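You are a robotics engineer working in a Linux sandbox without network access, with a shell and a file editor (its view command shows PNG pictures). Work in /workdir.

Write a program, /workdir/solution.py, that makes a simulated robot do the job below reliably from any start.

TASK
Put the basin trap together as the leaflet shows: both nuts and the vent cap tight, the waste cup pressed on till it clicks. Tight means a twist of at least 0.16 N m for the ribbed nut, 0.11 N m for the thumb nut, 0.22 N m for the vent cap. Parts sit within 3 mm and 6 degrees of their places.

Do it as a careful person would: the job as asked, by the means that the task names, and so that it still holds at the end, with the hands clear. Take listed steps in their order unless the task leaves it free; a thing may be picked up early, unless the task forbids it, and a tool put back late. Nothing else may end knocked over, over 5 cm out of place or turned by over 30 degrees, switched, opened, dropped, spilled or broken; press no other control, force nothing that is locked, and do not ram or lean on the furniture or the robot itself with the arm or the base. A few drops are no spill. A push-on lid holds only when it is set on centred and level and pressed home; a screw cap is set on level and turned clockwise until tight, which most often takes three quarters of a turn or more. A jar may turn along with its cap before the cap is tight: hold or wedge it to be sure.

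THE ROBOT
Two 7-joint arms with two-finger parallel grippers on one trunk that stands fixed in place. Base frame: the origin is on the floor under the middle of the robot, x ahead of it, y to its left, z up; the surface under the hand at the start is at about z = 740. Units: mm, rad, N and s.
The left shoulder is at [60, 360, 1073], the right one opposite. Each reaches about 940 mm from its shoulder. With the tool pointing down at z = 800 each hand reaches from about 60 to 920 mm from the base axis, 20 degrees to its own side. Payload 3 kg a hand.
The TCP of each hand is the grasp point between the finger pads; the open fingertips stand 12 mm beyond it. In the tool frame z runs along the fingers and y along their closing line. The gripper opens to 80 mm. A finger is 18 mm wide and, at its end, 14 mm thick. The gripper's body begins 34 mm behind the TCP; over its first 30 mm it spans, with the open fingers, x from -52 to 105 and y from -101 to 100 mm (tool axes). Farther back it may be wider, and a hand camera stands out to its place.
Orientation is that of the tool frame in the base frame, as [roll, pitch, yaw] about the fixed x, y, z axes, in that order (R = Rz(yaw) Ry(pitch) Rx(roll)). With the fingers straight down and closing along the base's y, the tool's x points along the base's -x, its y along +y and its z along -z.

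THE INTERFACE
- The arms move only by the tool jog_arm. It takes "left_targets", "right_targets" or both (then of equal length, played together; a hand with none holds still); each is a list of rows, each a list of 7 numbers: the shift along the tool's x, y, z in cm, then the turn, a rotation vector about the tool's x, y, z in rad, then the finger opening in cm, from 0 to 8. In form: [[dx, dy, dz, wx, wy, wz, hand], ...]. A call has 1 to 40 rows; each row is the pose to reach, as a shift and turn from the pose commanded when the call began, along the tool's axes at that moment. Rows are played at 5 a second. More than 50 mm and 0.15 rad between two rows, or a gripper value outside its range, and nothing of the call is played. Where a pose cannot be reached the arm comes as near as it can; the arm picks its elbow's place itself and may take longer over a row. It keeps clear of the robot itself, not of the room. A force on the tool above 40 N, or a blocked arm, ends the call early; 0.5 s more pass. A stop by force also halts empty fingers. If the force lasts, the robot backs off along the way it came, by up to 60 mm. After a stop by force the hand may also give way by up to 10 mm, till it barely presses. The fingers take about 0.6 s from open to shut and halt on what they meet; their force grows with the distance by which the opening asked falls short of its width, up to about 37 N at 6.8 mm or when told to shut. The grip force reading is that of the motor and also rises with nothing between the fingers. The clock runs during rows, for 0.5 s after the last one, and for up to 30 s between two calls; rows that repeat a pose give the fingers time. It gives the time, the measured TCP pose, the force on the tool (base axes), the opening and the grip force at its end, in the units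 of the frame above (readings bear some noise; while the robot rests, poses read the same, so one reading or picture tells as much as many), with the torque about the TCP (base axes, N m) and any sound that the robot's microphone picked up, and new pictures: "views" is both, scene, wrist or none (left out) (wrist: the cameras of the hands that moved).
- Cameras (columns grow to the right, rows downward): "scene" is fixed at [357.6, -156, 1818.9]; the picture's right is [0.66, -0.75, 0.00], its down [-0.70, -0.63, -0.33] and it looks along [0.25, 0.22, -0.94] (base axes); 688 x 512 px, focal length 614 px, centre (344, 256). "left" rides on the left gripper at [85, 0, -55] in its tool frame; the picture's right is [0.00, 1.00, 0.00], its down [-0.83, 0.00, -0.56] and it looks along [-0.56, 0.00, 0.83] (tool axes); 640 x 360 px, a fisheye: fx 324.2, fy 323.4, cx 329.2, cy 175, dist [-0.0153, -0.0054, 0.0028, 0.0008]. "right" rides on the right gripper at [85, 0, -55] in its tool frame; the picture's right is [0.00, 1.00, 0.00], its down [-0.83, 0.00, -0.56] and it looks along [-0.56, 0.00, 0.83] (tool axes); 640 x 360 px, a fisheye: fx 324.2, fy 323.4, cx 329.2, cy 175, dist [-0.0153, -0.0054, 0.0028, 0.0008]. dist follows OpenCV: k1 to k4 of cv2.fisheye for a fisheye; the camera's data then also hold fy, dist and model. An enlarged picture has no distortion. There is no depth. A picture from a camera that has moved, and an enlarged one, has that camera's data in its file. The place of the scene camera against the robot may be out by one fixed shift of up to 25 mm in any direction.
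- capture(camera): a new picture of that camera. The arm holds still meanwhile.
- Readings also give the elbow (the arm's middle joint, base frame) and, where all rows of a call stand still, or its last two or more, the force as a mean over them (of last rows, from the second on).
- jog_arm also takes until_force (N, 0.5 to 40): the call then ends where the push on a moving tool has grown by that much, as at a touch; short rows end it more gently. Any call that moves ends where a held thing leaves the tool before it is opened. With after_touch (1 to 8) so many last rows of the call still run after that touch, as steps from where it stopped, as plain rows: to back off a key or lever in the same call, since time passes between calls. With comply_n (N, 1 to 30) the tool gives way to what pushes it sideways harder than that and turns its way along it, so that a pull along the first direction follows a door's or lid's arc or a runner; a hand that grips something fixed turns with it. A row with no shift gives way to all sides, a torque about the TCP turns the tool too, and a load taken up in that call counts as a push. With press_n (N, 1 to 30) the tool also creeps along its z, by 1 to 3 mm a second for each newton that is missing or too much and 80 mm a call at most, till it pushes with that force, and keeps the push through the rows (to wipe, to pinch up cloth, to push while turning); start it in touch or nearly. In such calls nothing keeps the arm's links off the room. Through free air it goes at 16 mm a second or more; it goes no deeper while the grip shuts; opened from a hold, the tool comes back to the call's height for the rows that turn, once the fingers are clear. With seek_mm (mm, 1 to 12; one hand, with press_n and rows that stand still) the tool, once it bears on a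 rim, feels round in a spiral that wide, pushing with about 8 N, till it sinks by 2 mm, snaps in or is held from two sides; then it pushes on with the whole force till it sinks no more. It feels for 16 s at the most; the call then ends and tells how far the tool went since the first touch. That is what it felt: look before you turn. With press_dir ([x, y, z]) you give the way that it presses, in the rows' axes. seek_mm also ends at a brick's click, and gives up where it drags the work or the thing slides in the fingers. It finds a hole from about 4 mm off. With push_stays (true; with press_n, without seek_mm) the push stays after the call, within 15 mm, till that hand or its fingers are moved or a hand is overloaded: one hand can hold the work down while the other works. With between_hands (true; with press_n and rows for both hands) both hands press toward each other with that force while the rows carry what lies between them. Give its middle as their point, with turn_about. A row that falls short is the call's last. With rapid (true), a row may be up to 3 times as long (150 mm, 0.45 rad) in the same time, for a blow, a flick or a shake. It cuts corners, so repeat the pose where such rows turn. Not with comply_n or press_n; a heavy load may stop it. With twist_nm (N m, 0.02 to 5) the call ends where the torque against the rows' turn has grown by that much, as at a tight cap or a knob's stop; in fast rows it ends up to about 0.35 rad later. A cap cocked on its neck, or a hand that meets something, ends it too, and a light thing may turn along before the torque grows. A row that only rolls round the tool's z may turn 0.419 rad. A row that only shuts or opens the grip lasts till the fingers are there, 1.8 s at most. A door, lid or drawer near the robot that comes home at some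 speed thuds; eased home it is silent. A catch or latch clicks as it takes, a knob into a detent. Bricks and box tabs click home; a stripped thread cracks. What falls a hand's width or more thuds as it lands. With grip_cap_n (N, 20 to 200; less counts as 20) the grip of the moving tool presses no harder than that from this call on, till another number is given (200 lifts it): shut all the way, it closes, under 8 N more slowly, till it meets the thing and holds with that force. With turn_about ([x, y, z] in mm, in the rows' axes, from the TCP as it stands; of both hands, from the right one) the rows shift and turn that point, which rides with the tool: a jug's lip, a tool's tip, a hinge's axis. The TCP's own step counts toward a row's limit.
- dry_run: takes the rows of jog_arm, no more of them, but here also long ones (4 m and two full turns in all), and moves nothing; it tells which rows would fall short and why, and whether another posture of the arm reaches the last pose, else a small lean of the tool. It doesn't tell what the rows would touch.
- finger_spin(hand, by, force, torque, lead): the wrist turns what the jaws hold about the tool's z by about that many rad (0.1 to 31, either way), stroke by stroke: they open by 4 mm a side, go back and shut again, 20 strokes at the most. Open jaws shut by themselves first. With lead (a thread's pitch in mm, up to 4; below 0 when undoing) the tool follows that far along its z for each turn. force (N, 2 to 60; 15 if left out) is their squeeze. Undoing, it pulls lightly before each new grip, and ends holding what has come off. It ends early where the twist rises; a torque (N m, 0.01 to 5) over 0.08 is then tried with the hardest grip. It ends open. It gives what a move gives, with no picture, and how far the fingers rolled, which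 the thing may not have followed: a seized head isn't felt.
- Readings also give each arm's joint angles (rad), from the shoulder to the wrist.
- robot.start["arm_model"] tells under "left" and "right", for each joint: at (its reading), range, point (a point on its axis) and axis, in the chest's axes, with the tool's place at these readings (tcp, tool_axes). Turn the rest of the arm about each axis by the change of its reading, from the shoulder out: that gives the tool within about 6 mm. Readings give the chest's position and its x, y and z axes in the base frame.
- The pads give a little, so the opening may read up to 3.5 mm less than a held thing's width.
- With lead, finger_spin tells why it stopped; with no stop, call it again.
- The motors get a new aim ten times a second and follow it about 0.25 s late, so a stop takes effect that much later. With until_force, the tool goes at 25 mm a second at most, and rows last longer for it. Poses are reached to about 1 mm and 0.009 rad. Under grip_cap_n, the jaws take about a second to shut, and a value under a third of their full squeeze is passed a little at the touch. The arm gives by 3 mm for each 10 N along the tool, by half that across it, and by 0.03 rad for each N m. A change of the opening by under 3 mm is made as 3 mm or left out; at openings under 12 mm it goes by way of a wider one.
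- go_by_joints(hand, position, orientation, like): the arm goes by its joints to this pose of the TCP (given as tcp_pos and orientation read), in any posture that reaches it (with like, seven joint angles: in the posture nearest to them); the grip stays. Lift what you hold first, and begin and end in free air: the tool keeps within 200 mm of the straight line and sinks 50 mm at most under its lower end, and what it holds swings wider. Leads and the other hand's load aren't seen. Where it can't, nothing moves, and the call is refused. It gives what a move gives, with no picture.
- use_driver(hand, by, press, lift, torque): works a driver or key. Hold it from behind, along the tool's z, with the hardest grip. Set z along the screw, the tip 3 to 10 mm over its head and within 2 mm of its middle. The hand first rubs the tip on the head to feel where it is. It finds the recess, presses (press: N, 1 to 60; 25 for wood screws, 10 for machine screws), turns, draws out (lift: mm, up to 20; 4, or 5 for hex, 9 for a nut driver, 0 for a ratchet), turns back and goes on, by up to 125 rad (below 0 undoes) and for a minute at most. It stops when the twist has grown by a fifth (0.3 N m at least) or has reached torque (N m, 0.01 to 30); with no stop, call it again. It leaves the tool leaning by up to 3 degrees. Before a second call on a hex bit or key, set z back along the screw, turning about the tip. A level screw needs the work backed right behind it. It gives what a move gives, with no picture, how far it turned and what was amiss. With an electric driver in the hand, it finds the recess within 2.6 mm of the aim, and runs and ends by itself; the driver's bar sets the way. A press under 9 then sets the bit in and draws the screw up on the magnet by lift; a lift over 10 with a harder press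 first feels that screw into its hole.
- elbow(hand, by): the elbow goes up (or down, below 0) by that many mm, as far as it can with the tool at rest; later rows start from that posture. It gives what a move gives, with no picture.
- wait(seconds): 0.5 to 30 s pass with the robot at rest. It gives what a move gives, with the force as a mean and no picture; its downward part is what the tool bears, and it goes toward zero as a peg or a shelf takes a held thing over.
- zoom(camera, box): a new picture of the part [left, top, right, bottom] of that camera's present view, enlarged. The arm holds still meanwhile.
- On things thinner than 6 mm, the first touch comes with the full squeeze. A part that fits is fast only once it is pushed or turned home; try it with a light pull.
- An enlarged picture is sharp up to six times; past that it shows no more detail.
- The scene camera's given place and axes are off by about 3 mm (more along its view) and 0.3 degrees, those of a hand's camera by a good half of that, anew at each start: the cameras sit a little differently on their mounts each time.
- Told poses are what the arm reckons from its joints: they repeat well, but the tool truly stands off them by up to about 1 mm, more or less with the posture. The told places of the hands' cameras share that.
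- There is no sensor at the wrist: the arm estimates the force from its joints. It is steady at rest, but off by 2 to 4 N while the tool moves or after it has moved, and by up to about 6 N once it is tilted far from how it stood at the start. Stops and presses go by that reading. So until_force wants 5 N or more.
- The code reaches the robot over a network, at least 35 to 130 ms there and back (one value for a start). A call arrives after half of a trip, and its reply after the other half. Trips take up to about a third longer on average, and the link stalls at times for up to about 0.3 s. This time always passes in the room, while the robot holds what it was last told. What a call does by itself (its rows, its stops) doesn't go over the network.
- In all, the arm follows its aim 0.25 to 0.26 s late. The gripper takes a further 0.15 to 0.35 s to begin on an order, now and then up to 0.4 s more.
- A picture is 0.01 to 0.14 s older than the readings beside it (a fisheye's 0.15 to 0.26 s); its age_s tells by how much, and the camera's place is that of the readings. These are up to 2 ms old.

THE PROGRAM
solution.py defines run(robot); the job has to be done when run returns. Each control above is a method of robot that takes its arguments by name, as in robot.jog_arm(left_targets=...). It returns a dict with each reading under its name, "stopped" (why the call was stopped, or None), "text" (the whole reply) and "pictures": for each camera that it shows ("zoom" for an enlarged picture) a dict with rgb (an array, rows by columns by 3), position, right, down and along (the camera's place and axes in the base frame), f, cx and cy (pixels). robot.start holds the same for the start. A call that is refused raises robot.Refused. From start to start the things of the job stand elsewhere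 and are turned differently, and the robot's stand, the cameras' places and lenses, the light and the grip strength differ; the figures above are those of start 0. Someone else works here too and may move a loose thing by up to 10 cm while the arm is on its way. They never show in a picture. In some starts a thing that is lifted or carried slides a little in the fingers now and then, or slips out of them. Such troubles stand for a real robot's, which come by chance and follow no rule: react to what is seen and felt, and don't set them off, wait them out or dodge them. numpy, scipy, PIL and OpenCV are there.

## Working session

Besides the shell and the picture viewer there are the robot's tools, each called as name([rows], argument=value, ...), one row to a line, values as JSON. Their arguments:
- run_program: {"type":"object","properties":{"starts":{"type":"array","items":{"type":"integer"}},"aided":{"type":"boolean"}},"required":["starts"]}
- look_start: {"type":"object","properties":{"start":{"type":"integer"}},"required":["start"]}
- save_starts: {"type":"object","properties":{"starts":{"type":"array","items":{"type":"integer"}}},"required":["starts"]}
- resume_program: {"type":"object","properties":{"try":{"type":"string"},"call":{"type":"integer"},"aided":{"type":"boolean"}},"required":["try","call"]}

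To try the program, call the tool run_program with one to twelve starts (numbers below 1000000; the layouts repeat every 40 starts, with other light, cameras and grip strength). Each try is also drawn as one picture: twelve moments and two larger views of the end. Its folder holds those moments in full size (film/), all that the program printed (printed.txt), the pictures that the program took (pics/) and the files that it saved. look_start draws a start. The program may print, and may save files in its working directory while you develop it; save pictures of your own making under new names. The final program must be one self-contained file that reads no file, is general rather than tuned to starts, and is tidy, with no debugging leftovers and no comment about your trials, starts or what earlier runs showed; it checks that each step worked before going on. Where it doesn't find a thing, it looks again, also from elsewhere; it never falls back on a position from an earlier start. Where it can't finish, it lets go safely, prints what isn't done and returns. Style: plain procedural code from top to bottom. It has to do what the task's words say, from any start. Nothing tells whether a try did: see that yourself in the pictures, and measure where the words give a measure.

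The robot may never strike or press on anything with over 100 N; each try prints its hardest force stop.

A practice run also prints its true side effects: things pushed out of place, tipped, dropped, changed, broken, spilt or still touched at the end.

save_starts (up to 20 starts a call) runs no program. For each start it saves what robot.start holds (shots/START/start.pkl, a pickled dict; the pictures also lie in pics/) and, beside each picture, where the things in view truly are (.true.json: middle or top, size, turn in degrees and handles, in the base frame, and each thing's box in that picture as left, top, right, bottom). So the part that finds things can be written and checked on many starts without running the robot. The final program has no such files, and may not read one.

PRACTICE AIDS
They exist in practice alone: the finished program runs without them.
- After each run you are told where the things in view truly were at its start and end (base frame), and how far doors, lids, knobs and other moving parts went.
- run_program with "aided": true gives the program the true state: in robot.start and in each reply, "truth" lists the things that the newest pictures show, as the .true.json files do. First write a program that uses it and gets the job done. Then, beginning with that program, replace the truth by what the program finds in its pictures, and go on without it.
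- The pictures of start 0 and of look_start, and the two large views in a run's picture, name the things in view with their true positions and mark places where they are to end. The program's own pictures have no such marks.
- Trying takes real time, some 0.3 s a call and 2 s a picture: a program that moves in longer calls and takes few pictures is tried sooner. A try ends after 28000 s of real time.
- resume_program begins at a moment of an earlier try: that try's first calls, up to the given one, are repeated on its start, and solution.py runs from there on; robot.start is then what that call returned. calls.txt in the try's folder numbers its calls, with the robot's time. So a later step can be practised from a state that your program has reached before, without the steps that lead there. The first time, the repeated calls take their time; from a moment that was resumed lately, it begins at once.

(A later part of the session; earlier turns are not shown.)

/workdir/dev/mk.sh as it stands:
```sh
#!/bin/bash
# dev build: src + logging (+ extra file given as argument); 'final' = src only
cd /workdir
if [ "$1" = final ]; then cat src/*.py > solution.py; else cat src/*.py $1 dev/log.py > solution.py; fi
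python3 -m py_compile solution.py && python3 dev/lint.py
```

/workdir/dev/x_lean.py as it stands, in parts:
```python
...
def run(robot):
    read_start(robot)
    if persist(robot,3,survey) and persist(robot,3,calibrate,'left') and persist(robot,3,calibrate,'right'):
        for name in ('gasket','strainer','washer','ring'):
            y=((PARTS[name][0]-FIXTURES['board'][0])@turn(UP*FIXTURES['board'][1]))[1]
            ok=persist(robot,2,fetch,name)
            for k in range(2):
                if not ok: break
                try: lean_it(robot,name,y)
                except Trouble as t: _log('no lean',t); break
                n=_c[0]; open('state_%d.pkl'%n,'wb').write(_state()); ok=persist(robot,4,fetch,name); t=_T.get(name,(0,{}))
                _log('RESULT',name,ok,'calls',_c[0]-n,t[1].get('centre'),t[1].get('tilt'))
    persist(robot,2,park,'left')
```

```bash
cd /workdir && cat src/80_mount.py
```

```text
# ---------------------------------------------------------------- putting together

def home_of(name):
    return PARTS[STEPS[name].neck][0] + UP * STEPS[name].home


def sits(name):
    """Tells whether a part is on its neck at least as far as the hand brings it."""
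    (foot, axis), step = PARTS[name], STEPS[name]
    off, tilt = foot - PARTS[step.neck][0], tilt_of(axis)
    centred = np.hypot(*off[:2]) < (8 if name == 'gasket' else 4.5)
    return centred and (tilt < 0.3 or name in RINGS) and off[2] + RADIUS[name] * np.sin(tilt) < step.set_on + 3


def set_on(robot, hand, name):
    """Lowers the part that a hand holds onto its neck, as far as it goes without force, and lets go of it."""
    arm, step, hook = ARMS[hand], STEPS[name], HOOK.get(name, 0)
    rim, guide = PARTS[step.neck][0], PARTS[step.guide][0]
    aim = np.r_[guide[:2], rim[2] + step.clear]
    axes = max(over_neck(hand, name, PARTS, -np.sign(arm['holds']['foot'][1])), key=lambda pose: pose.ease).axes
    far = unit(axes @ arm['holds']['foot'] * [1, 1, 0]) * (hook > 0)
    wanted = unit(UP + far * hook)
    axes = swing(axes @ arm['holds']['axis'], wanted) @ axes
    travel(robot, hand, aim + UP * 40 - axes @ arm['holds']['foot'], axes)
    for nudge in ((0, 0, 0), (0, 0, 0), (1.2, 0, 0), (-1.2, 0, 0), (0, 1.2, 0), (0, -1.2, 0)):
        check_load(robot, hand)
        if angle_between(load_pose(hand)[1], wanted) > 0.04:
            axes = swing(load_pose(hand)[1], wanted) @ arm['axes']
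            if tilt_of(-axes[:, 2]) > 0.35:
                raise Trouble(f'the {TITLE[name]} has tipped in the fingers')
            move(robot, hand, aim + UP * 40 - axes @ arm['holds']['foot'], axes, rest=3)
        fit = measure(robot, hand, step.guide, guide, depth=0.3, above=HEIGHT[step.guide] - 25)
        if fit.share > 0.65:
            aim[:2] = fit.foot[:2]
        at = aim + axes @ (nudge - arm['holds']['foot'])
        move(robot, hand, at + UP * (3 + 20 * hook) + 2 * far, axes, step=10, rest=2)
        if hook:
            move(robot, hand, at + UP * 0.3 + 2 * far, axes, step=2, rest=1)
            move(robot, hand, at + UP * 0.3 - 0.5 * far, axes, rest=1)
        move(robot, hand, at + UP * (step.set_on - step.clear - 2) - 0.5 * far, axes, step=4, until_force=6)
        if load_pose(hand)[0][2] < rim[2] + step.set_on + 1.8:
            break
        move(robot, hand, at + UP * 40, axes, step=10, rest=3)
    else:
        raise Trouble(f'the {TITLE[name]} does not go on')
    if hook:
        back, tip = swing(wanted, unit(UP + far * hook / 4)), arm['at'] + axes[:, 2] * FINGERTIP + 3 * far
        move(robot, hand, tip + back @ (arm['at'] - tip) - UP * 0.5, back @ axes, rest=1)
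    if name in ('nut', 'cap'):
        spin(robot, hand, name, 3, lead=THREADS[name][1])
    let_go(robot, hand, 35)
    PARTS[name] = np.r_[aim[:2], rim[2] + step.set_on], UP


def press_down(robot, hand, name, yaw, opening, face, force):
    """Presses with both fingertips on a part's face, which lies so far over its foot."""
    step = STEPS[name]
    at = np.r_[PARTS[step.guide][0][:2], home_of(name)[2] + face + FINGERTIP]
    over, axes = at + UP * (step.clear - step.home + HEIGHT[name] - face + 8), tool_axes(easy_yaw(hand, at) + yaw)
    travel(robot, hand, over, axes)
    move(robot, hand, over, axes, opening, rest=4)
    move(robot, hand, at - UP * (1 + 0.6 * force), axes, step=3, until_force=force)
    move(robot, hand, over, axes, step=10)


def centre_gasket(robot, hand, yaw):
    """Closes the jaws round the cup's flange, which pushes a gasket that lies off its middle back over it."""
    at = np.r_[PARTS['cup'][0][:2], home_of('gasket')[2] + FINGERTIP - 1]
    axes = tool_axes(easy_yaw(hand, at) + yaw)
    travel(robot, hand, at + UP * 45, axes, 80)
    if not move(robot, hand, at, axes, step=5, rest=2, until_force=6):
        move(robot, hand, at, axes, 2 * RADIUS['gasket'] + 1, rest=5)
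        move(robot, hand, at, axes, 70, rest=4)
    move(robot, hand, at + UP * 45, axes, step=10)


def settle_ring(robot, hand, name):
    """Pushes down a ring that has jammed on its neck: from two directions, both slanting to the way it is tilted."""
    foot, axis = PARTS[name]
    first = (np.arctan2(axis[1], axis[0]) + np.pi / 4 - easy_yaw(hand, foot)) % (np.pi / 2)
    for yaw in (first, first - np.pi / 2) if name == 'gasket' else ():
        centre_gasket(robot, hand, yaw)
    for yaw in (first - np.pi / 2, first):
        press_down(robot, hand, name, yaw, 2 * BORE[name] + 2, HEIGHT[name], 6)


def nearest_view(name):
    """The pose over a part's place for the hand that is nearer to it, of those that get there."""
    home = home_of(name)
    poses = viewpoints(name, home).values()
    if not poses:
        raise Trouble(f'no hand gets over the place of the {TITLE[name]}')
    return min(poses, key=lambda pose: np.linalg.norm(ARMS[pose.hand]['at'] - home))


def in_place(robot, name):
    """Tells whether a part sits where it belongs, and if so notes it as mounted."""
    home, (hand, at, axes, _) = home_of(name), nearest_view(name)
    travel(robot, hand, at, axes, 80)
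    picture = close_up(robot, hand, hull_points(name, home, UP, HEIGHT[name] - 35), 8)
    fits = [fit_part(picture, name, home, UP, 5, 5, tilt, HEIGHT[name] - 35, stack_under(name, home)) for tilt in (0, 0.15)]
    fit = max(fits, key=lambda fit: fit.support)
    top = home + UP * HEIGHT[name]
    sight = unit(fit.foot + fit.axis * HEIGHT[name] - picture['position'])
    seen = picture['position'] + sight * (top[2] - picture['position'][2]) / sight[2]
    good = (fit.share > 0.62 and colour_share(picture, ARMS[hand]['table tint'], name, fit) > 0.3
            and np.linalg.norm(seen - top) < 2.6 and abs(fit.foot[2] - home[2]) < 4 and tilt_of(fit.axis) < 0.07)
    if good:
        PARTS[name] = seen - UP * HEIGHT[name], UP
        MOUNTED.append(name)
    return good


def spin(robot, hand, name, by, **lead):
    """Turns a part clockwise by so many rad, or till the twist is well over what counts as tight. Tells whether it is."""
    reply = note(robot.finger_spin(hand=hand, by=by, force=25, torque=THREADS[name][0], **lead))
    ARMS[hand].update(holds=None, opening=ARMS[hand]['width'])
    return 'twist' in (reply['stopped'] or '')


def screw_tight(robot, hand, name):
    """Screws down a part that sits on its thread. The pipe keeps the palm from following the ribbed nut down.

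    A stretched arm feels touches that aren't there, so it has three goes at getting down."""
    arm, foot = ARMS[hand], PARTS[name][0]
    axes = tool_axes(easy_yaw(hand, foot))
    at = grip_place(name, foot, UP, axes) - UP * 8 * (name == 'nut')
    over = np.r_[at[:2], PARTS[STEPS[name].neck][0][2] + max(STEPS[name].clear + 8, STEPS[name].set_on + HEIGHT[name]) + 22]
    travel(robot, hand, over, axes, open_for(name))
    if not all(move(robot, hand, at + UP * 9, axes, step=4, until_force=6) for _ in range(3)):
        move(robot, hand, at, axes, step=1.5, rest=2, until_force=5)
    move(robot, hand, opening=0, rest=4, grip_cap_n=200)
    lead = {} if name == 'nut' else {'lead': THREADS[name][1]}
    tight = abs(arm['width'] - GRIP[name][1]) < 3 and any(spin(robot, hand, name, 20, **lead) for _ in range(9))
    move(robot, hand, opening=max(arm['width'], open_for(name)), rest=3)
    move(robot, hand, over, step=10)
    if not tight:
        raise forget(name)


def side_holds(hand, other):
    """Ways for a hand to come at the waste cup from the side while the other one works over it: path, axes and joints.

    They are sought from postures picked at random, so another call may find more."""
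    cup = PARTS['cup'][0] + UP * 17.5
    frames = np.repeat([tool_axes(yaw, lean) for lean in (1.5, 1.3) for yaw in np.radians(np.arange(-120, 25, 6))], 40, 0)
    low, high = ARMS[hand]['model']['range'].T
    joints = CHANCE.uniform(low + 0.3, high - 0.3, (len(frames), 7))
    over = cup[None] + UP * 55, tool_axes(easy_yaw(other, cup))[None]
    working = arm_points(other, elbow_up(other, *over)[0], np.zeros((0, 3)))[0, ::20] + UP * 30
    field, merit, path = heights(PARTS, neck_and_parts('cup')), 0.7 + frames[:, 2, 2], []
    for back, up in ((2, 0), (70, 0), (70, 90), (70, 180), (70, 250)):
        ats = cup - back * frames[..., 2] + UP * up
        joints, leeway = solve_joints(hand, ats, frames, joints)
        kept = room(arm_points(hand, joints, tool_points(60)), field, TABLE)
        merit = np.minimum(merit, np.minimum(leeway, 0.1 + kept / 20 - (kept < 3)))
        if not path:
            links = chain(hand, joints)[0]
            links = links[:, 3:4] + np.linspace(0, 1, 5)[:, None] * (links[:, 4:5] - links[:, 3:4])
            merit = np.minimum(merit, np.linalg.norm(links[:, :, None] - working, axis=3).min((1, 2)) / 150 - 0.8)
            merit = np.minimum(merit, links[:, 0, 1] * np.sign(ARMS[hand]['shoulder'][1]) / 300 - 0.4)
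        good = merit > 0.1
        frames, joints, merit, path = frames[good], joints[good], merit[good], [each[good] for each in path + [ats]]
        if not good.any():
            return []
    near = np.linalg.norm(joints - ARMS[hand]['joints'], axis=1)
    return [([ats[k] for ats in path], frames[k], joints[k]) for k in np.argsort(0.03 * near - merit)[:6]]


def share_out_hands():
    """The hand that is to turn the thumb nut, the one that is to hold the waste cup, and some ways for it to do so."""
    for hand, holder in (('right', 'left'), ('left', 'right')):
        ways = []
        for _ in range(10 if easiest(over_neck(hand, 'thumb', PARTS)) else 0):
            ways += side_holds(holder, hand)
            if len(ways) > 3:
                break
        if ways:
            return hand, holder, ways
    raise Trouble('the waste cup can not be held')


def hold_cup(robot, hand, ways):
    """Takes the waste cup from the side, so that it can't turn."""
    arm = ARMS[hand]
    for path, axes, joints in ways:
        if go_by_joints(robot, hand, path[-1], axes, joints):
            break
    else:
        raise Trouble(f'the {hand} hand finds no way to the waste cup')
    arm['steadies'] = path, axes
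    stopped = move(robot, hand, path[1], axes, 62, step=20, rest=2)
    stopped = stopped or move(robot, hand, path[0], axes, step=5, rest=2, until_force=8)
    if np.linalg.norm(arm['at'] - path[0]) > 3:
        raise Trouble(f'the {hand} hand does not get at the waste cup ({stopped or "out of reach"})')
    move(robot, hand, path[0], axes, 0, rest=5, grip_cap_n=200)
    if abs(arm['width'] - 40) > 3:
        raise Trouble(f'the {hand} hand has no hold on the waste cup')


def leave_cup(robot, hand):
    arm = ARMS[hand]
    path, axes = arm.pop('steadies')
    move(robot, hand, opening=62, rest=5)
    move(robot, hand, np.r_[path[1][:2], max(arm['at'][2], path[1][2])], axes, step=10)
    move(robot, hand, path[-1], axes, step=20)
    at, axes = resting_pose(hand)
    joints = elbow_up(hand, at[None], axes[None])[0][0]
    if not any(go_by_joints(robot, hand, at + shift, axes, joints) for shift in ([0, 0, 60], [100, 0, 60], [200, 0, 100])):
        raise Trouble(f'the {hand} hand finds no way back')


def screw_thumb_nut(robot):
    """The cup and its pipe turn freely, so one hand holds the cup while the other turns the nut."""
    hand, holder, ways = share_out_hands()
    for each in ARMS:
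        park(robot, each)
    try:
        hold_cup(robot, holder, ways)
        screw_tight(robot, hand, 'thumb')
    finally:
        park(robot, hand)
        if 'steadies' in ARMS[holder]:
            leave_cup(robot, holder)


def finish(robot, name):
    """Screws or presses home a part that sits on its neck, if it needs that. Tells whether it is then in its place."""
    hand = nearest_view(name).hand
    if name == 'thumb':
        screw_thumb_nut(robot)
    elif name in THREADS:
        screw_tight(robot, hand, name)
    elif name == 'cup':
        for force in (30, 36, 40):
            if not CLICKS:
                press_down(robot, hand, name, 0, 43.5, 39.2, force)
    return (name != 'cup' or CLICKS) and in_place(robot, name)


def mount(robot, name):
    """Does one step of the leaflet, or what is left of it."""
    if name in LAST_SEEN:
        search(robot, name)
    if sits(name):
        if name in RINGS:
            settle_ring(robot, nearest_view(name).hand, name)
        if finish(robot, name):
            return
        LAST_SEEN[name] = PARTS[name][0]
    grip = get_at(robot, name, {})
    take(robot, name, grip)
    CLICKS.clear()
    set_on(robot, grip.hand, name)
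    if not finish(robot, name):
        raise forget(name)


def make_handy(robot, name):
    """Moves a part that could not be taken from straight above once those before it are mounted."""
    get_at(robot, name, {other: (home_of(other), UP) for other in steps_before(name)})


def persist(robot, tries, job, *args):
    """Does a job with empty hands, trying again after a trouble. Tells whether it got done."""
    for _ in range(tries):
        try:
            clear_away(robot)
            job(robot, *args)
            return True
        except (Trouble, robot.Refused) as trouble:
            print(f'Trouble: {trouble}.')
    return False


def run(robot):
    read_start(robot)
    if (persist(robot, 3, survey) and all(persist(robot, 3, calibrate, hand) for hand in ARMS)
            and persist(robot, 3, measure_necks)):
        for name in STEPS:
            if name not in LAST_SEEN:
                persist(robot, 3, make_handy, name)
        for name in STEPS:
            if not persist(robot, 8, mount, name):
                break
    for hand in ARMS:
        persist(robot, 2, park, hand)
    left = [TITLE[name] for name in STEPS if name not in MOUNTED]
    print('Not mounted: ' + ', '.join(left) if left else 'The trap is put together.')
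```

```bash
cd /workdir && sed -i "s/for name in ('gasket','strainer','washer','ring'):/for name in ('washer','ring','gasket'):/; s/for k in range(2):/for k in range(3 if name=='washer' else 1):/" dev/x_lean.py && dev/mk.sh dev/x_lean.py
```

```text
unused: []
longest line 124
```

run_program(starts=[524,526,533,561], aided=true)

```text
start 524: the program ran to its end; ended at 593 s after 253 calls; force stops 0; side effects: none; picture: runs/057_start524/film.png
truly, at the start (base frame, mm): inlet pipe middle [706.0, 130.0, 782.0], turned -123.0 degrees; blue washer middle [740.0, 213.0, 761.0], turned -70.0 degrees; red ring middle [659.0, 438.0, 759.0], turned -70.0 degrees; valve seat middle [611.0, -194.0, 752.0], turned 180.0 degrees; valve float middle [558.0, -59.0, 756.0], turned 3.0 degrees; black gasket middle [714.0, 286.0, 760.0], turned -70.0 degrees; strainer middle [685.0, 366.0, 762.0], turned -70.0 degrees; drain cover middle [748.0, -412.0, 751.0], turned 162.0 degrees; ribbed nut middle [491.0, -75.0, 753.0], turned 37.0 degrees; vent cap middle [684.0, -222.0, 761.0], turned 8.0 degrees; waste cup middle [503.0, 132.0, 774.0], turned -60.0 degrees; thumb nut middle [612.0, -482.0, 746.0], turned -58.0 degrees; ribbed board middle [700.0, 324.0, 748.0], turned -70.0 degrees
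truly, at the end (base frame, mm): inlet pipe middle [706.0, 130.0, 782.0], turned -123.0 degrees; blue washer middle [542.0, 19.0, 744.0], turned -99.0 degrees; red ring middle [570.0, 260.0, 742.0], turned -145.0 degrees; valve seat middle [611.0, -194.0, 752.0], turned 180.0 degrees; valve float middle [558.0, -59.0, 756.0], turned 3.0 degrees; black gasket middle [600.0, 170.0, 743.0], turned -104.0 degrees; strainer middle [686.0, 367.0, 762.0], turned -69.0 degrees; drain cover middle [748.0, -412.0, 751.0], turned 162.0 degrees; ribbed nut middle [491.0, -75.0, 753.0], turned 37.0 degrees; vent cap middle [684.0, -222.0, 761.0], turned 8.0 degrees; waste cup middle [503.0, 132.0, 774.0], turned -60.0 degrees; thumb nut middle [612.0, -482.0, 746.0], turned -58.0 degrees
Trouble: the blue washer is not where it should be.

start 526: the program ran to its end; ended at 662 s after 270 calls; force stops 0; side effects: none; picture: runs/057_start526/film.png
truly, at the start (base frame, mm): inlet pipe middle [502.0, 172.0, 782.0], turned 30.0 degrees; blue washer middle [709.0, 171.0, 761.0], turned -99.0 degrees; red ring middle [748.0, 408.0, 759.0], turned -99.0 degrees; valve seat middle [793.0, -298.0, 752.0], turned 85.0 degrees; valve float middle [593.0, -209.0, 756.0], turned 88.0 degrees; black gasket middle [722.0, 248.0, 760.0], turned -99.0 degrees; strainer middle [735.0, 332.0, 762.0], turned -99.0 degrees; drain cover middle [779.0, -95.0, 751.0], turned -153.0 degrees; ribbed nut middle [574.0, 251.0, 753.0], turned 45.0 degrees; vent cap middle [609.0, -139.0, 761.0], turned 1.0 degrees; waste cup middle [593.0, 445.0, 774.0], turned -40.0 degrees; thumb nut middle [461.0, -71.0, 746.0], turned -75.0 degrees; ribbed board middle [728.0,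 288.0, 748.0], turned -99.0 degrees
truly, at the end (base frame, mm): inlet pipe middle [502.0, 172.0, 782.0], turned 30.0 degrees; blue washer middle [480.0, 50.0, 744.0], turned -53.0 degrees; red ring middle [511.0, -131.0, 742.0], turned 120.0 degrees; valve seat middle [793.0, -298.0, 752.0], turned 85.0 degrees; valve float middle [593.0, -209.0, 756.0], turned 88.0 degrees; black gasket middle [480.0, 291.0, 743.0], turned -61.0 degrees; strainer middle [736.0, 332.0, 762.0], turned -99.0 degrees; drain cover middle [779.0, -95.0, 751.0], turned -153.0 degrees; ribbed nut middle [574.0, 251.0, 753.0], turned 45.0 degrees; vent cap middle [609.0, -139.0, 761.0], turned 1.0 degrees; waste cup middle [593.0, 445.0, 774.0], turned -40.0 degrees; thumb nut middle [461.0, -71.0, 746.0], turned -75.0 degrees

start 533: the program ran to its end; ended at 656 s after 269 calls; force stops 0; side effects: none; picture: runs/057_start533/film.png
truly, at the start (base frame, mm): inlet pipe middle [586.0, 279.0, 782.0], turned 83.0 degrees; blue washer middle [812.0, 138.0, 761.0], turned -65.0 degrees; red ring middle [712.0, 356.0, 759.0], turned -65.0 degrees; valve seat middle [589.0, -119.0, 752.0], turned -178.0 degrees; valve float middle [599.0, -440.0, 756.0], turned -163.0 degrees; black gasket middle [779.0, 209.0, 760.0], turned -65.0 degrees; strainer middle [744.0, 286.0, 762.0], turned -65.0 degrees; drain cover middle [661.0, -335.0, 751.0], turned 113.0 degrees; ribbed nut middle [608.0, 9.0, 753.0], turned -63.0 degrees; vent cap middle [792.0, -250.0, 761.0], turned -106.0 degrees; waste cup middle [606.0, 418.0, 774.0], turned -146.0 degrees; thumb nut middle [698.0, -182.0, 746.0], turned -144.0 degrees; ribbed board middle [762.0, 245.0, 748.0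], turned -65.0 degrees
truly, at the end (base frame, mm): inlet pipe middle [586.0, 280.0, 782.0], turned 83.0 degrees; blue washer middle [600.0, 139.0, 744.0], turned -165.0 degrees; red ring middle [600.0, -220.0, 742.0], turned -134.0 degrees; valve seat middle [589.0, -119.0, 752.0], turned -178.0 degrees; valve float middle [599.0, -440.0, 756.0], turned -163.0 degrees; black gasket middle [870.0, 261.0, 743.0], turned -5.0 degrees; strainer middle [744.0, 286.0, 762.0], turned -65.0 degrees; drain cover middle [661.0, -335.0, 751.0], turned 113.0 degrees; ribbed nut middle [608.0, 9.0, 753.0], turned -63.0 degrees; vent cap middle [792.0, -250.0, 761.0], turned -106.0 degrees; waste cup middle [606.0, 418.0, 774.0], turned -146.0 degrees; thumb nut middle [698.0, -182.0, 746.0], turned -144.0 degrees

start 561: the program ran to its end; ended at 750 s after 299 calls; force stops 0; side effects: trap washer on the floor; picture: runs/057_start561/film.png
truly, at the start (base frame, mm): inlet pipe middle [417.0, 343.0, 782.0], turned 98.0 degrees; blue washer middle [631.0, 79.0, 761.0], turned -91.0 degrees; red ring middle [635.0, 319.0, 759.0], turned -91.0 degrees; valve seat middle [688.0, -69.0, 752.0], turned 99.0 degrees; valve float middle [497.0, -141.0, 756.0], turned 135.0 degrees; black gasket middle [632.0, 157.0, 760.0], turned -91.0 degrees; strainer middle [634.0, 242.0, 762.0], turned -91.0 degrees; drain cover middle [624.0, -471.0, 751.0], turned 79.0 degrees; ribbed nut middle [740.0, 192.0, 753.0], turned 164.0 degrees; vent cap middle [426.0, -263.0, 761.0], turned -51.0 degrees; waste cup middle [526.0, 279.0, 774.0], turned 92.0 degrees; thumb nut middle [472.0, -74.0, 746.0], turned 115.0 degrees; ribbed board middle [633.0,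 197.0, 748.0], turned -91.0 degrees; leaflet middle [877.0, -193.0, 873.0], turned -81.0 degrees
truly, at the end (base frame, mm): inlet pipe middle [417.0, 343.0, 782.0], turned 98.0 degrees; red ring middle [420.0, -130.0, 742.0], turned 173.0 degrees; valve seat middle [688.0, -69.0, 752.0], turned 99.0 degrees; valve float middle [497.0, -141.0, 756.0], turned 135.0 degrees; black gasket middle [451.0, 20.0, 743.0], turned -94.0 degrees; strainer middle [634.0, 242.0, 762.0], turned -91.0 degrees; drain cover middle [624.0, -471.0, 751.0], turned 79.0 degrees; ribbed nut middle [740.0, 192.0, 753.0], turned 164.0 degrees; vent cap middle [426.0, -263.0, 761.0], turned -51.0 degrees; waste cup middle [526.0, 279.0, 774.0], turned 92.0 degrees; thumb nut middle [472.0, -74.0, 746.0], turned 115.0 degrees; ribbed board middle [633.0, 197.0, 748.0], turned -91.0 degrees
Trouble: the blue washer is not where it should be.
Trouble: the blue washer is not to be seen.
Trouble: the blue washer is not to be seen.
Trouble: the blue washer is not to be seen.
Trouble: the blue washer is not to be seen.
```

```bash
cd /workdir; for r in runs/057*; do echo $r; grep -E "RESULT|TROUBLE|DROPPED|no lean" $r/log.txt; done
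```

```text
runs/057_start524
[56 t142] DROPPED washer
[74 t195] !! TROUBLE in bring the blue washer is not where it should be
[93 t234] RESULT washer True calls 37 [720.0, 204.0, 810.0] 22
[97 t241] DROPPED washer
[131 t328] RESULT washer True calls 34 [540.0, 19.0, 799.0] 0
[135 t338] DROPPED washer
[155 t386] RESULT washer True calls 20 [667.0, 170.0, 799.0] 0
[175 t422] DROPPED ring
[193 t460] RESULT ring True calls 18 [622.0, 428.0, 803.0] 14
[212 t494] DROPPED gasket
[245 t576] RESULT gasket True calls 33 [600.0, 169.0, 798.0] 1
runs/057_start526
[56 t142] DROPPED washer
[90 t231] RESULT washer True calls 34 [481.0, 48.0, 799.0] 1
[94 t241] DROPPED washer
[133 t340] RESULT washer True calls 39 [479.0, 49.0, 799.0] 0
[136 t349] DROPPED washer
[174 t448] RESULT washer True calls 38 [479.0, 48.0, 799.0] 0
[194 t490] DROPPED ring
[212 t530] RESULT ring True calls 18 [713.0, 412.0, 803.0] 15
[232 t572] DROPPED gasket
[263 t647] RESULT gasket True calls 31 [480.0, 290.0, 798.0] 0
runs/057_start533
[56 t146] DROPPED washer
[89 t222] RESULT washer True calls 33 [601.0, 140.0, 799.0] 0
[92 t230] DROPPED washer
[126 t305] RESULT washer True calls 34 [599.0, 142.0, 799.0] 0
[129 t313] DROPPED washer
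[148 t354] RESULT washer True calls 19 [762.0, 118.0, 799.0] 0
[184 t454] DROPPED ring
[223 t552] RESULT ring True calls 39 [594.0, -221.0, 798.0] 1
[243 t593] DROPPED gasket
[262 t637] RESULT gasket True calls 19 [729.0, 185.0, 803.0] 8
runs/057_start561
[56 t139] DROPPED washer
[107 t287] RESULT washer True calls 51 [476.0, 89.0, 799.0] 0
[110 t295] DROPPED washer
[136 t357] !! TROUBLE in search the blue washer is not to be seen
[160 t420] !! TROUBLE in search the blue washer is not to be seen
[185 t483] !! TROUBLE in search the blue washer is not to be seen
[209 t544] !! TROUBLE in search the blue washer is not to be seen
[209 t544] RESULT washer False calls 99 [-1240.0, -602.0, 21.0] 90
[222 t575] DROPPED ring
[241 t615] RESULT ring True calls 19 [589.0, 322.0, 802.0] 13
[261 t655] DROPPED gasket
[294 t740] RESULT gasket True calls 33 [451.0, 20.0, 798.0] 0
```

```bash
cd /workdir && cp -r src data/src_v8 && dev/mk.sh
```

```text
unused: []
longest line 124
```

run_program(starts=[562,563,565,567,568,569,570,571,572,574,575,578], aided=true)

```text
start 562: the program ran to its end; ended at 1087 s after 352 calls; force stops 0; side effects: none; picture: runs/058_start562/film.png
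truly, at the start (base frame, mm): inlet pipe middle [419.0, -5.0, 782.0], turned 52.0 degrees; blue washer middle [548.0, 205.0, 761.0], turned -99.0 degrees; red ring middle [586.0, 442.0, 759.0], turned -99.0 degrees; valve seat middle [636.0, -21.0, 752.0], turned 173.0 degrees; valve float middle [527.0, -193.0, 756.0], turned -159.0 degrees; black gasket middle [560.0, 282.0, 760.0], turned -99.0 degrees; strainer middle [574.0, 366.0, 762.0], turned -99.0 degrees; drain cover middle [471.0, -295.0, 751.0], turned 120.0 degrees; ribbed nut middle [440.0, 393.0, 753.0], turned 91.0 degrees; vent cap middle [483.0, -404.0, 761.0], turned 56.0 degrees; waste cup middle [433.0, 124.0, 774.0], turned 126.0 degrees; thumb nut middle [562.0, -423.0, 746.0], turned 103.0 degrees; leaflet middle [787.0, 78.0, 873.0], turned -86.0 degrees; ribbed board middle [567.0, 321.0, 748.0], turned -99.0 degrees
truly, at the end (base frame, mm): inlet pipe middle [541.0, 15.0, 877.0], turned -18.0 degrees; blue washer middle [540.0, 15.0, 869.0], turned -104.0 degrees; red ring middle [540.0, -75.0, 870.0], turned -150.0 degrees; valve seat middle [540.0, -75.0, 883.0], turned -144.0 degrees; black gasket middle [541.0, 15.0, 943.0], turned -126.0 degrees; strainer middle [541.0, 16.0, 951.0], turned -136.0 degrees; drain cover middle [541.0, 15.0, 969.0], turned 149.0 degrees; ribbed nut middle [540.0, 15.0, 864.0], turned 52.0 degrees; vent cap middle [540.0, -75.0, 894.0], turned 94.0 degrees; waste cup middle [541.0, 15.0, 934.0], turned 122.0 degrees; thumb nut middle [541.0, 15.0, 963.0], turned 131.0 degrees; ribbed board middle [567.0, 321.0, 748.0], turned -99.0 degrees
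The trap is put together.

start 563: the program ran to its end; ended at 1046 s after 345 calls; force stops 0; side effects: none; picture: runs/058_start563/film.png
truly, at the start (base frame, mm): inlet pipe middle [504.0, 311.0, 782.0], turned -123.0 degrees; blue washer middle [618.0, 93.0, 761.0], turned -92.0 degrees; red ring middle [626.0, 333.0, 759.0], turned -92.0 degrees; valve seat middle [478.0, -484.0, 752.0], turned 76.0 degrees; valve float middle [527.0, -445.0, 756.0], turned -44.0 degrees; black gasket middle [620.0, 171.0, 760.0], turned -92.0 degrees; strainer middle [623.0, 256.0, 762.0], turned -92.0 degrees; drain cover middle [568.0, -333.0, 751.0], turned 180.0 degrees; ribbed nut middle [464.0, 1.0, 753.0], turned -99.0 degrees; vent cap middle [408.0, -362.0, 761.0], turned -9.0 degrees; waste cup middle [402.0, 132.0, 774.0], turned 110.0 degrees; thumb nut middle [662.0, -104.0, 746.0], turned 111.0 degrees; ribbed board middle [622.0, 211.0, 748.0], turned -92.0 degrees; leaflet middle [807.0, -164.0, 873.0], turned -93.0 degrees
truly, at the end (base frame, mm): inlet pipe middle [590.0, -35.0, 877.0], turned -109.0 degrees; red ring middle [590.0, -125.0, 870.0], turned -133.0 degrees; black gasket middle [590.0, -35.0, 943.0], turned -109.0 degrees; strainer middle [589.0, -36.0, 951.0], turned -136.0 degrees; drain cover middle [589.0, -35.0, 969.0], turned -152.0 degrees; ribbed nut middle [590.0, -35.0, 864.0], turned -108.0 degrees; vent cap middle [590.0, -125.0, 893.0], turned 15.0 degrees; waste cup middle [590.0, -35.0, 934.0], turned 107.0 degrees; thumb nut middle [590.0, -35.0, 963.0], turned -93.0 degrees
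Trouble: the strainer slipped out of the fingers.
The trap is put together.

start 565: the program ran to its end; ended at 999 s after 321 calls; force stops 0; side effects: none; picture: runs/058_start565/film.png
truly, at the start (base frame, mm): inlet pipe middle [428.0, 331.0, 782.0], turned -29.0 degrees; blue washer middle [646.0, 294.0, 761.0], turned -103.0 degrees; red ring middle [700.0, 528.0, 759.0], turned -103.0 degrees; valve seat middle [523.0, -215.0, 752.0], turned -81.0 degrees; valve float middle [699.0, 91.0, 756.0], turned -38.0 degrees; black gasket middle [664.0, 370.0, 760.0], turned -103.0 degrees; strainer middle [683.0, 453.0, 762.0], turned -103.0 degrees; drain cover middle [539.0, -64.0, 751.0], turned 60.0 degrees; ribbed nut middle [515.0, 282.0, 753.0], turned -27.0 degrees; vent cap middle [484.0, 126.0, 761.0], turned 84.0 degrees; waste cup middle [641.0, 650.0, 774.0], turned 142.0 degrees; thumb nut middle [617.0, -255.0, 746.0], turned -89.0 degrees; ribbed board middle [673.0, 409.0, 748.0], turned -103.0 degrees
truly, at the end (base frame, mm): inlet pipe middle [590.0, 165.0, 877.0], turned -2.0 degrees; blue washer middle [590.0, 165.0, 869.0], turned -109.0 degrees; red ring middle [590.0, 75.0, 870.0], turned -147.0 degrees; valve seat middle [589.0, 75.0, 883.0], turned -60.0 degrees; valve float middle [589.0, 75.0, 891.0], turned -95.0 degrees; black gasket middle [591.0, 165.0, 943.0], turned -118.0 degrees; strainer middle [590.0, 165.0, 951.0], turned -136.0 degrees; drain cover middle [590.0, 166.0, 969.0], turned 87.0 degrees; ribbed nut middle [590.0, 165.0, 864.0], turned -37.0 degrees; vent cap middle [590.0, 75.0, 893.0], turned 36.0 degrees; waste cup middle [590.0, 165.0, 934.0], turned 93.0 degrees;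 thumb nut middle [590.0, 165.0, 963.0], turned -83.0 degrees
The trap is put together.

start 567: the program ran to its end; ended at 1159 s after 380 calls; force stops 0; side effects: none; picture: runs/058_start567/film.png
truly, at the start (base frame, mm): inlet pipe middle [584.0, 250.0, 782.0], turned -10.0 degrees; blue washer middle [555.0, -51.0, 761.0], turned -102.0 degrees; red ring middle [604.0, 184.0, 759.0], turned -102.0 degrees; valve seat middle [530.0, -398.0, 752.0], turned 51.0 degrees; valve float middle [466.0, -539.0, 756.0], turned 21.0 degrees; black gasket middle [571.0, 25.0, 760.0], turned -102.0 degrees; strainer middle [588.0, 109.0, 762.0], turned -102.0 degrees; drain cover middle [408.0, -382.0, 751.0], turned 51.0 degrees; ribbed nut middle [431.0, 13.0, 753.0], turned -4.0 degrees; vent cap middle [643.0, -345.0, 761.0], turned -32.0 degrees; waste cup middle [383.0, 123.0, 774.0], turned 1.0 degrees; thumb nut middle [362.0, -231.0, 746.0], turned -85.0 degrees; ribbed board middle [579.0, 65.0, 748.0], turned -102.0 degrees
truly, at the end (base frame, mm): inlet pipe middle [540.0, -185.0, 877.0], turned -63.0 degrees; blue washer middle [540.0, -184.0, 869.0], turned -112.0 degrees; red ring middle [539.0, -275.0, 870.0], turned -177.0 degrees; valve float middle [541.0, -275.0, 891.0], turned 54.0 degrees; black gasket middle [539.0, -184.0, 943.0], turned -117.0 degrees; strainer middle [540.0, -185.0, 951.0], turned -125.0 degrees; drain cover middle [540.0, -186.0, 969.0], turned 75.0 degrees; ribbed nut middle [540.0, -185.0, 864.0], turned -9.0 degrees; vent cap middle [540.0, -275.0, 893.0], turned -174.0 degrees; waste cup middle [540.0, -185.0, 934.0], turned -11.0 degrees; thumb nut middle [540.0, -185.0, 963.0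], turned -84.0 degrees
Trouble: the vent cap slipped out of the fingers.
Trouble: the vent cap slipped out of the fingers.
The trap is put together.

start 568: the program ran to its end; ended at 1077 s after 340 calls; force stops 0; side effects: none; picture: runs/058_start568/film.png
truly, at the start (base frame, mm): inlet pipe middle [588.0, 406.0, 782.0], turned 39.0 degrees; blue washer middle [716.0, 156.0, 761.0], turned -108.0 degrees; red ring middle [791.0, 384.0, 759.0], turned -108.0 degrees; valve seat middle [826.0, -232.0, 752.0], turned -39.0 degrees; valve float middle [836.0, -119.0, 756.0], turned 28.0 degrees; black gasket middle [740.0, 230.0, 760.0], turned -108.0 degrees; strainer middle [767.0, 311.0, 762.0], turned -108.0 degrees; drain cover middle [666.0, -409.0, 751.0], turned 4.0 degrees; ribbed nut middle [620.0, 167.0, 753.0], turned 85.0 degrees; vent cap middle [645.0, -269.0, 761.0], turned -11.0 degrees; waste cup middle [851.0, 483.0, 774.0], turned 48.0 degrees; thumb nut middle [612.0, -175.0, 746.0], turned 123.0 degrees; ribbed board middle [753.0, 268.0, 748.0], turned -108.0 degrees
truly, at the end (base frame, mm): inlet pipe middle [690.0, 15.0, 877.0], turned 71.0 degrees; blue washer middle [690.0, 15.0, 869.0], turned -116.0 degrees; red ring middle [690.0, -75.0, 870.0], turned -137.0 degrees; valve seat middle [690.0, -75.0, 883.0], turned -25.0 degrees; valve float middle [689.0, -75.0, 891.0], turned 76.0 degrees; black gasket middle [690.0, 15.0, 943.0], turned -129.0 degrees; strainer middle [690.0, 15.0, 951.0], turned -132.0 degrees; drain cover middle [691.0, 15.0, 969.0], turned 42.0 degrees; ribbed nut middle [690.0, 15.0, 864.0], turned 72.0 degrees; vent cap middle [690.0, -75.0, 893.0], turned 1.0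 degrees; waste cup middle [690.0, 15.0, 934.0], turned -16.0 degrees; thumb nut middle [690.0, 15.0, 963.0], turned 126.0 degrees
The trap is put together.

start 569: the program ran to its end; ended at 1071 s after 346 calls; force stops 0; side effects: none; picture: runs/058_start569/film.png
truly, at the start (base frame, mm): inlet pipe middle [671.0, -2.0, 782.0], turned -32.0 degrees; blue washer middle [583.0, 202.0, 761.0], turned -78.0 degrees; red ring middle [534.0, 437.0, 759.0], turned -78.0 degrees; valve seat middle [532.0, -196.0, 752.0], turned -150.0 degrees; valve float middle [402.0, -266.0, 756.0], turned -1.0 degrees; black gasket middle [567.0, 278.0, 760.0], turned -78.0 degrees; strainer middle [550.0, 361.0, 762.0], turned -78.0 degrees; drain cover middle [366.0, -85.0, 751.0], turned 127.0 degrees; ribbed nut middle [770.0, 146.0, 753.0], turned 158.0 degrees; vent cap middle [447.0, -401.0, 761.0], turned -129.0 degrees; waste cup middle [400.0, 152.0, 774.0], turned 175.0 degrees; thumb nut middle [588.0, -215.0, 746.0], turned -39.0 degrees; ribbed board middle [559.0, 317.0, 748.0], turned -78.0 degrees
truly, at the end (base frame, mm): inlet pipe middle [540.0, 15.0, 877.0], turned 107.0 degrees; blue washer middle [540.0, 15.0, 869.0], turned -88.0 degrees; red ring middle [541.0, -75.0, 870.0], turned -127.0 degrees; valve float middle [540.0, -76.0, 891.0], turned 14.0 degrees; black gasket middle [541.0, 15.0, 943.0], turned -102.0 degrees; strainer middle [541.0, 15.0, 952.0], turned -116.0 degrees; drain cover middle [540.0, 15.0, 969.0], turned 146.0 degrees; ribbed nut middle [540.0, 15.0, 864.0], turned 117.0 degrees; vent cap middle [540.0, -75.0, 893.0], turned -93.0 degrees; waste cup middle [540.0, 15.0, 934.0], turned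 171.0 degrees; thumb nut middle [540.0, 15.0, 963.0], turned -101.0 degrees; ribbed board middle [559.0, 317.0, 748.0], turned -78.0 degrees
Trouble: the ribbed nut is not where it should be.
The trap is put together.

start 570: the program ran to its end; ended at 1362 s after 469 calls; force stops 0; side effects: none; picture: runs/058_start570/film.png
truly, at the start (base frame, mm): inlet pipe middle [359.0, -2.0, 782.0], turned 177.0 degrees; blue washer middle [719.0, 105.0, 761.0], turned -72.0 degrees; red ring middle [647.0, 334.0, 759.0], turned -72.0 degrees; valve seat middle [360.0, -114.0, 752.0], turned -13.0 degrees; valve float middle [484.0, -260.0, 756.0], turned -81.0 degrees; black gasket middle [696.0, 180.0, 760.0], turned -72.0 degrees; strainer middle [670.0, 261.0, 762.0], turned -72.0 degrees; drain cover middle [556.0, -442.0, 751.0], turned -78.0 degrees; ribbed nut middle [501.0, 116.0, 753.0], turned 141.0 degrees; vent cap middle [548.0, -230.0, 761.0], turned 136.0 degrees; waste cup middle [553.0, 372.0, 774.0], turned -177.0 degrees; thumb nut middle [416.0, -85.0, 746.0], turned 78.0 degrees; leaflet middle [778.0, -165.0, 873.0], turned -94.0 degrees; ribbed board middle [684.0, 218.0, 748.0], turned -72.0 degrees
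truly, at the end (base frame, mm): inlet pipe middle [490.0, -35.0, 877.0], turned -166.0 degrees; red ring middle [490.0, -125.0, 870.0], turned -122.0 degrees; black gasket middle [491.0, -35.0, 943.0], turned -101.0 degrees; strainer middle [490.0, -36.0, 951.0], turned -106.0 degrees; drain cover middle [491.0, -35.0, 969.0], turned -32.0 degrees; ribbed nut middle [490.0, -35.0, 864.0], turned -39.0 degrees; vent cap middle [490.0, -125.0, 893.0], turned -29.0 degrees; waste cup middle [490.0, -35.0, 934.0], turned 140.0 degrees; thumb nut middle [490.0, -35.0, 963.0], turned 136.0 degrees
Trouble: the blue washer is not where it should be.
Trouble: the blue washer slipped out of the fingers.
Trouble: the blue washer is not where it should be.
Trouble: the waste cup is not where it should be.
The trap is put together.

start 571: the program ran to its end; ended at 1106 s after 354 calls; force stops 0; side effects: none; picture: runs/058_start571/film.png
truly, at the start (base frame, mm): inlet pipe middle [477.0, 97.0, 782.0], turned 162.0 degrees; blue washer middle [642.0, 287.0, 761.0], turned -81.0 degrees; red ring middle [605.0, 525.0, 759.0], turned -81.0 degrees; valve seat middle [586.0, -154.0, 752.0], turned -58.0 degrees; valve float middle [475.0, -352.0, 756.0], turned -26.0 degrees; black gasket middle [630.0, 364.0, 760.0], turned -81.0 degrees; strainer middle [617.0, 448.0, 762.0], turned -81.0 degrees; drain cover middle [420.0, -106.0, 751.0], turned -7.0 degrees; ribbed nut middle [817.0, 461.0, 753.0], turned 84.0 degrees; vent cap middle [538.0, -76.0, 761.0], turned -173.0 degrees; waste cup middle [469.0, 467.0, 774.0], turned -5.0 degrees; thumb nut middle [526.0, -230.0, 746.0], turned 77.0 degrees; ribbed board middle [624.0, 404.0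, 748.0], turned -81.0 degrees; leaflet middle [837.0, -59.0, 873.0], turned -92.0 degrees
truly, at the end (base frame, mm): inlet pipe middle [590.0, 115.0, 877.0], turned 163.0 degrees; blue washer middle [590.0, 115.0, 869.0], turned -105.0 degrees; red ring middle [591.0, 25.0, 870.0], turned -135.0 degrees; black gasket middle [590.0, 115.0, 943.0], turned -92.0 degrees; strainer middle [590.0, 115.0, 951.0], turned -115.0 degrees; drain cover middle [590.0, 116.0, 969.0], turned 21.0 degrees; ribbed nut middle [590.0, 115.0, 864.0], turned 54.0 degrees; vent cap middle [590.0, 25.0, 893.0], turned -157.0 degrees; waste cup middle [590.0, 115.0, 934.0], turned -45.0 degrees; thumb nut middle [590.0, 115.0, 963.0], turned 80.0 degrees
Trouble: the black gasket is not where it should be.
The trap is put together.

start 572: the program ran to its end; ended at 1053 s after 334 calls; force stops 0; side effects: none; picture: runs/058_start572/film.png
truly, at the start (base frame, mm): inlet pipe middle [521.0, -25.0, 782.0], turned 121.0 degrees; blue washer middle [653.0, 140.0, 761.0], turned -86.0 degrees; red ring middle [637.0, 379.0, 759.0], turned -86.0 degrees; valve seat middle [449.0, -80.0, 752.0], turned -162.0 degrees; valve float middle [729.0, -263.0, 756.0], turned -144.0 degrees; black gasket middle [648.0, 218.0, 760.0], turned -86.0 degrees; strainer middle [642.0, 302.0, 762.0], turned -86.0 degrees; drain cover middle [581.0, -210.0, 751.0], turned 99.0 degrees; ribbed nut middle [759.0, 428.0, 753.0], turned 140.0 degrees; vent cap middle [524.0, -392.0, 761.0], turned 100.0 degrees; waste cup middle [473.0, 148.0, 774.0], turned 28.0 degrees; thumb nut middle [731.0, -116.0, 746.0], turned 66.0 degrees; ribbed board middle [645.0, 257.0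, 748.0], turned -86.0 degrees
truly, at the end (base frame, mm): inlet pipe middle [641.0, 15.0, 877.0], turned 87.0 degrees; blue washer middle [640.0, 15.0, 869.0], turned -100.0 degrees; red ring middle [639.0, -75.0, 870.0], turned -122.0 degrees; valve seat middle [640.0, -75.0, 883.0], turned -150.0 degrees; valve float middle [640.0, -76.0, 891.0], turned -131.0 degrees; black gasket middle [641.0, 15.0, 943.0], turned -101.0 degrees; strainer middle [640.0, 16.0, 952.0], turned -112.0 degrees; drain cover middle [640.0, 15.0, 969.0], turned 93.0 degrees; ribbed nut middle [640.0, 15.0, 864.0], turned 105.0 degrees; vent cap middle [640.0, -75.0, 893.0], turned 127.0 degrees; waste cup middle [641.0, 15.0, 934.0], turned 24.0 degrees; thumb nut middle [641.0, 15.0, 963.0], turned 132.0 degrees
Trouble: the thumb nut is not where it should be.
The trap is put together.

start 574: the program ran to its end; ended at 1079 s after 347 calls; force stops 0; side effects: none; picture: runs/058_start574/film.png
truly, at the start (base frame, mm): inlet pipe middle [783.0, 16.0, 782.0], turned -119.0 degrees; blue washer middle [622.0, 153.0, 761.0], turned -91.0 degrees; red ring middle [625.0, 393.0, 759.0], turned -91.0 degrees; valve seat middle [682.0, -226.0, 752.0], turned -90.0 degrees; valve float middle [594.0, -218.0, 756.0], turned 57.0 degrees; black gasket middle [623.0, 231.0, 760.0], turned -91.0 degrees; strainer middle [624.0, 316.0, 762.0], turned -91.0 degrees; drain cover middle [524.0, -252.0, 751.0], turned -128.0 degrees; ribbed nut middle [512.0, 49.0, 753.0], turned -116.0 degrees; vent cap middle [756.0, -110.0, 761.0], turned -157.0 degrees; waste cup middle [496.0, 187.0, 774.0], turned 40.0 degrees; thumb nut middle [511.0, -136.0, 746.0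], turned 25.0 degrees; ribbed board middle [623.0, 271.0, 748.0], turned -91.0 degrees
truly, at the end (base frame, mm): inlet pipe middle [640.0, 16.0, 877.0], turned -86.0 degrees; blue washer middle [640.0, 16.0, 869.0], turned -103.0 degrees; red ring middle [640.0, -75.0, 870.0], turned -133.0 degrees; valve seat middle [640.0, -75.0, 883.0], turned -162.0 degrees; valve float middle [640.0, -76.0, 891.0], turned 98.0 degrees; black gasket middle [640.0, 17.0, 943.0], turned -108.0 degrees; strainer middle [640.0, 17.0, 951.0], turned -117.0 degrees; drain cover middle [640.0, 15.0, 969.0], turned -107.0 degrees; ribbed nut middle [640.0, 15.0, 864.0], turned -122.0 degrees; vent cap middle [640.0, -75.0, 893.0], turned 126.0 degrees; waste cup middle [640.0, 16.0, 934.0], turned 29.0 degrees; thumb nut middle [640.0, 16.0, 963.0], turned 32.0 degrees
Trouble: the red ring is not where it should be.
The trap is put together.

start 575: the program ran to its end; ended at 1197 s after 403 calls; force stops 0; side effects: none; picture: runs/058_start575/film.png
truly, at the start (base frame, mm): inlet pipe middle [536.0, 406.0, 782.0], turned 146.0 degrees; blue washer middle [758.0, 216.0, 761.0], turned -110.0 degrees; red ring middle [841.0, 441.0, 759.0], turned -110.0 degrees; valve seat middle [738.0, -76.0, 752.0], turned -27.0 degrees; valve float middle [601.0, 7.0, 756.0], turned -18.0 degrees; black gasket middle [785.0, 289.0, 760.0], turned -110.0 degrees; strainer middle [814.0, 369.0, 762.0], turned -110.0 degrees; drain cover middle [590.0, -300.0, 751.0], turned -15.0 degrees; ribbed nut middle [561.0, 231.0, 753.0], turned 27.0 degrees; vent cap middle [506.0, 45.0, 761.0], turned 55.0 degrees; waste cup middle [672.0, 366.0, 774.0], turned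 -91.0 degrees; thumb nut middle [609.0, -103.0, 746.0], turned 124.0 degrees; ribbed board middle [798.0, 326.0, 748.0], turned -110.0 degrees
truly, at the end (base frame, mm): inlet pipe middle [691.0, 116.0, 877.0], turned -122.0 degrees; blue washer middle [690.0, 115.0, 869.0], turned 177.0 degrees; red ring middle [691.0, 26.0, 870.0], turned 122.0 degrees; valve seat middle [690.0, 26.0, 883.0], turned -30.0 degrees; valve float middle [690.0, 26.0, 891.0], turned -79.0 degrees; black gasket middle [690.0, 115.0, 943.0], turned 163.0 degrees; strainer middle [690.0, 115.0, 951.0], turned -135.0 degrees; drain cover middle [691.0, 116.0, 969.0], turned 15.0 degrees; ribbed nut middle [690.0, 115.0, 864.0], turned 22.0 degrees; vent cap middle [690.0, 25.0, 893.0], turned 60.0 degrees; waste cup middle [691.0, 116.0, 934.0], turned -115.0 degrees; thumb nut middle [691.0, 116.0, 963.0], turned 134.0 degrees
Trouble: the blue washer is not where it should be.
Trouble: the blue washer is not where it should be.
Trouble: the blue washer is not where it should be.
The trap is put together.

start 578: the program ran to its end; ended at 1358 s after 365 calls; force stops 0; side effects: none; picture: runs/058_start578/film.png
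truly, at the start (base frame, mm): inlet pipe middle [671.0, 218.0, 782.0], turned 87.0 degrees; blue washer middle [799.0, 238.0, 761.0], turned -97.0 degrees; red ring middle [830.0, 476.0, 759.0], turned -97.0 degrees; valve seat middle [780.0, -330.0, 752.0], turned -177.0 degrees; valve float middle [814.0, -140.0, 756.0], turned 96.0 degrees; black gasket middle [809.0, 316.0, 760.0], turned -97.0 degrees; strainer middle [820.0, 400.0, 762.0], turned -97.0 degrees; drain cover middle [676.0, -15.0, 751.0], turned -148.0 degrees; ribbed nut middle [554.0, -3.0, 753.0], turned 164.0 degrees; vent cap middle [697.0, -207.0, 761.0], turned -58.0 degrees; waste cup middle [937.0, 240.0, 774.0], turned 176.0 degrees; thumb nut middle [621.0, 221.0, 746.0], turned 55.0 degrees
truly, at the end (base frame, mm): inlet pipe middle [790.0, 114.0, 877.0], turned 12.0 degrees; blue washer middle [790.0, 115.0, 869.0], turned -162.0 degrees; red ring middle [790.0, 26.0, 870.0], turned 177.0 degrees; valve seat middle [790.0, 25.0, 883.0], turned -142.0 degrees; black gasket middle [790.0, 114.0, 943.0], turned -97.0 degrees; strainer middle [790.0, 114.0, 951.0], turned -117.0 degrees; drain cover middle [790.0, 114.0, 969.0], turned 168.0 degrees; ribbed nut middle [790.0, 115.0, 864.0], turned 179.0 degrees; vent cap middle [790.0, 25.0, 893.0], turned -36.0 degrees; waste cup middle [790.0, 114.0, 934.0], turned 44.0 degrees; thumb nut middle [790.0, 114.0, 963.0], turned 30.0 degrees
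The trap is put together.
```

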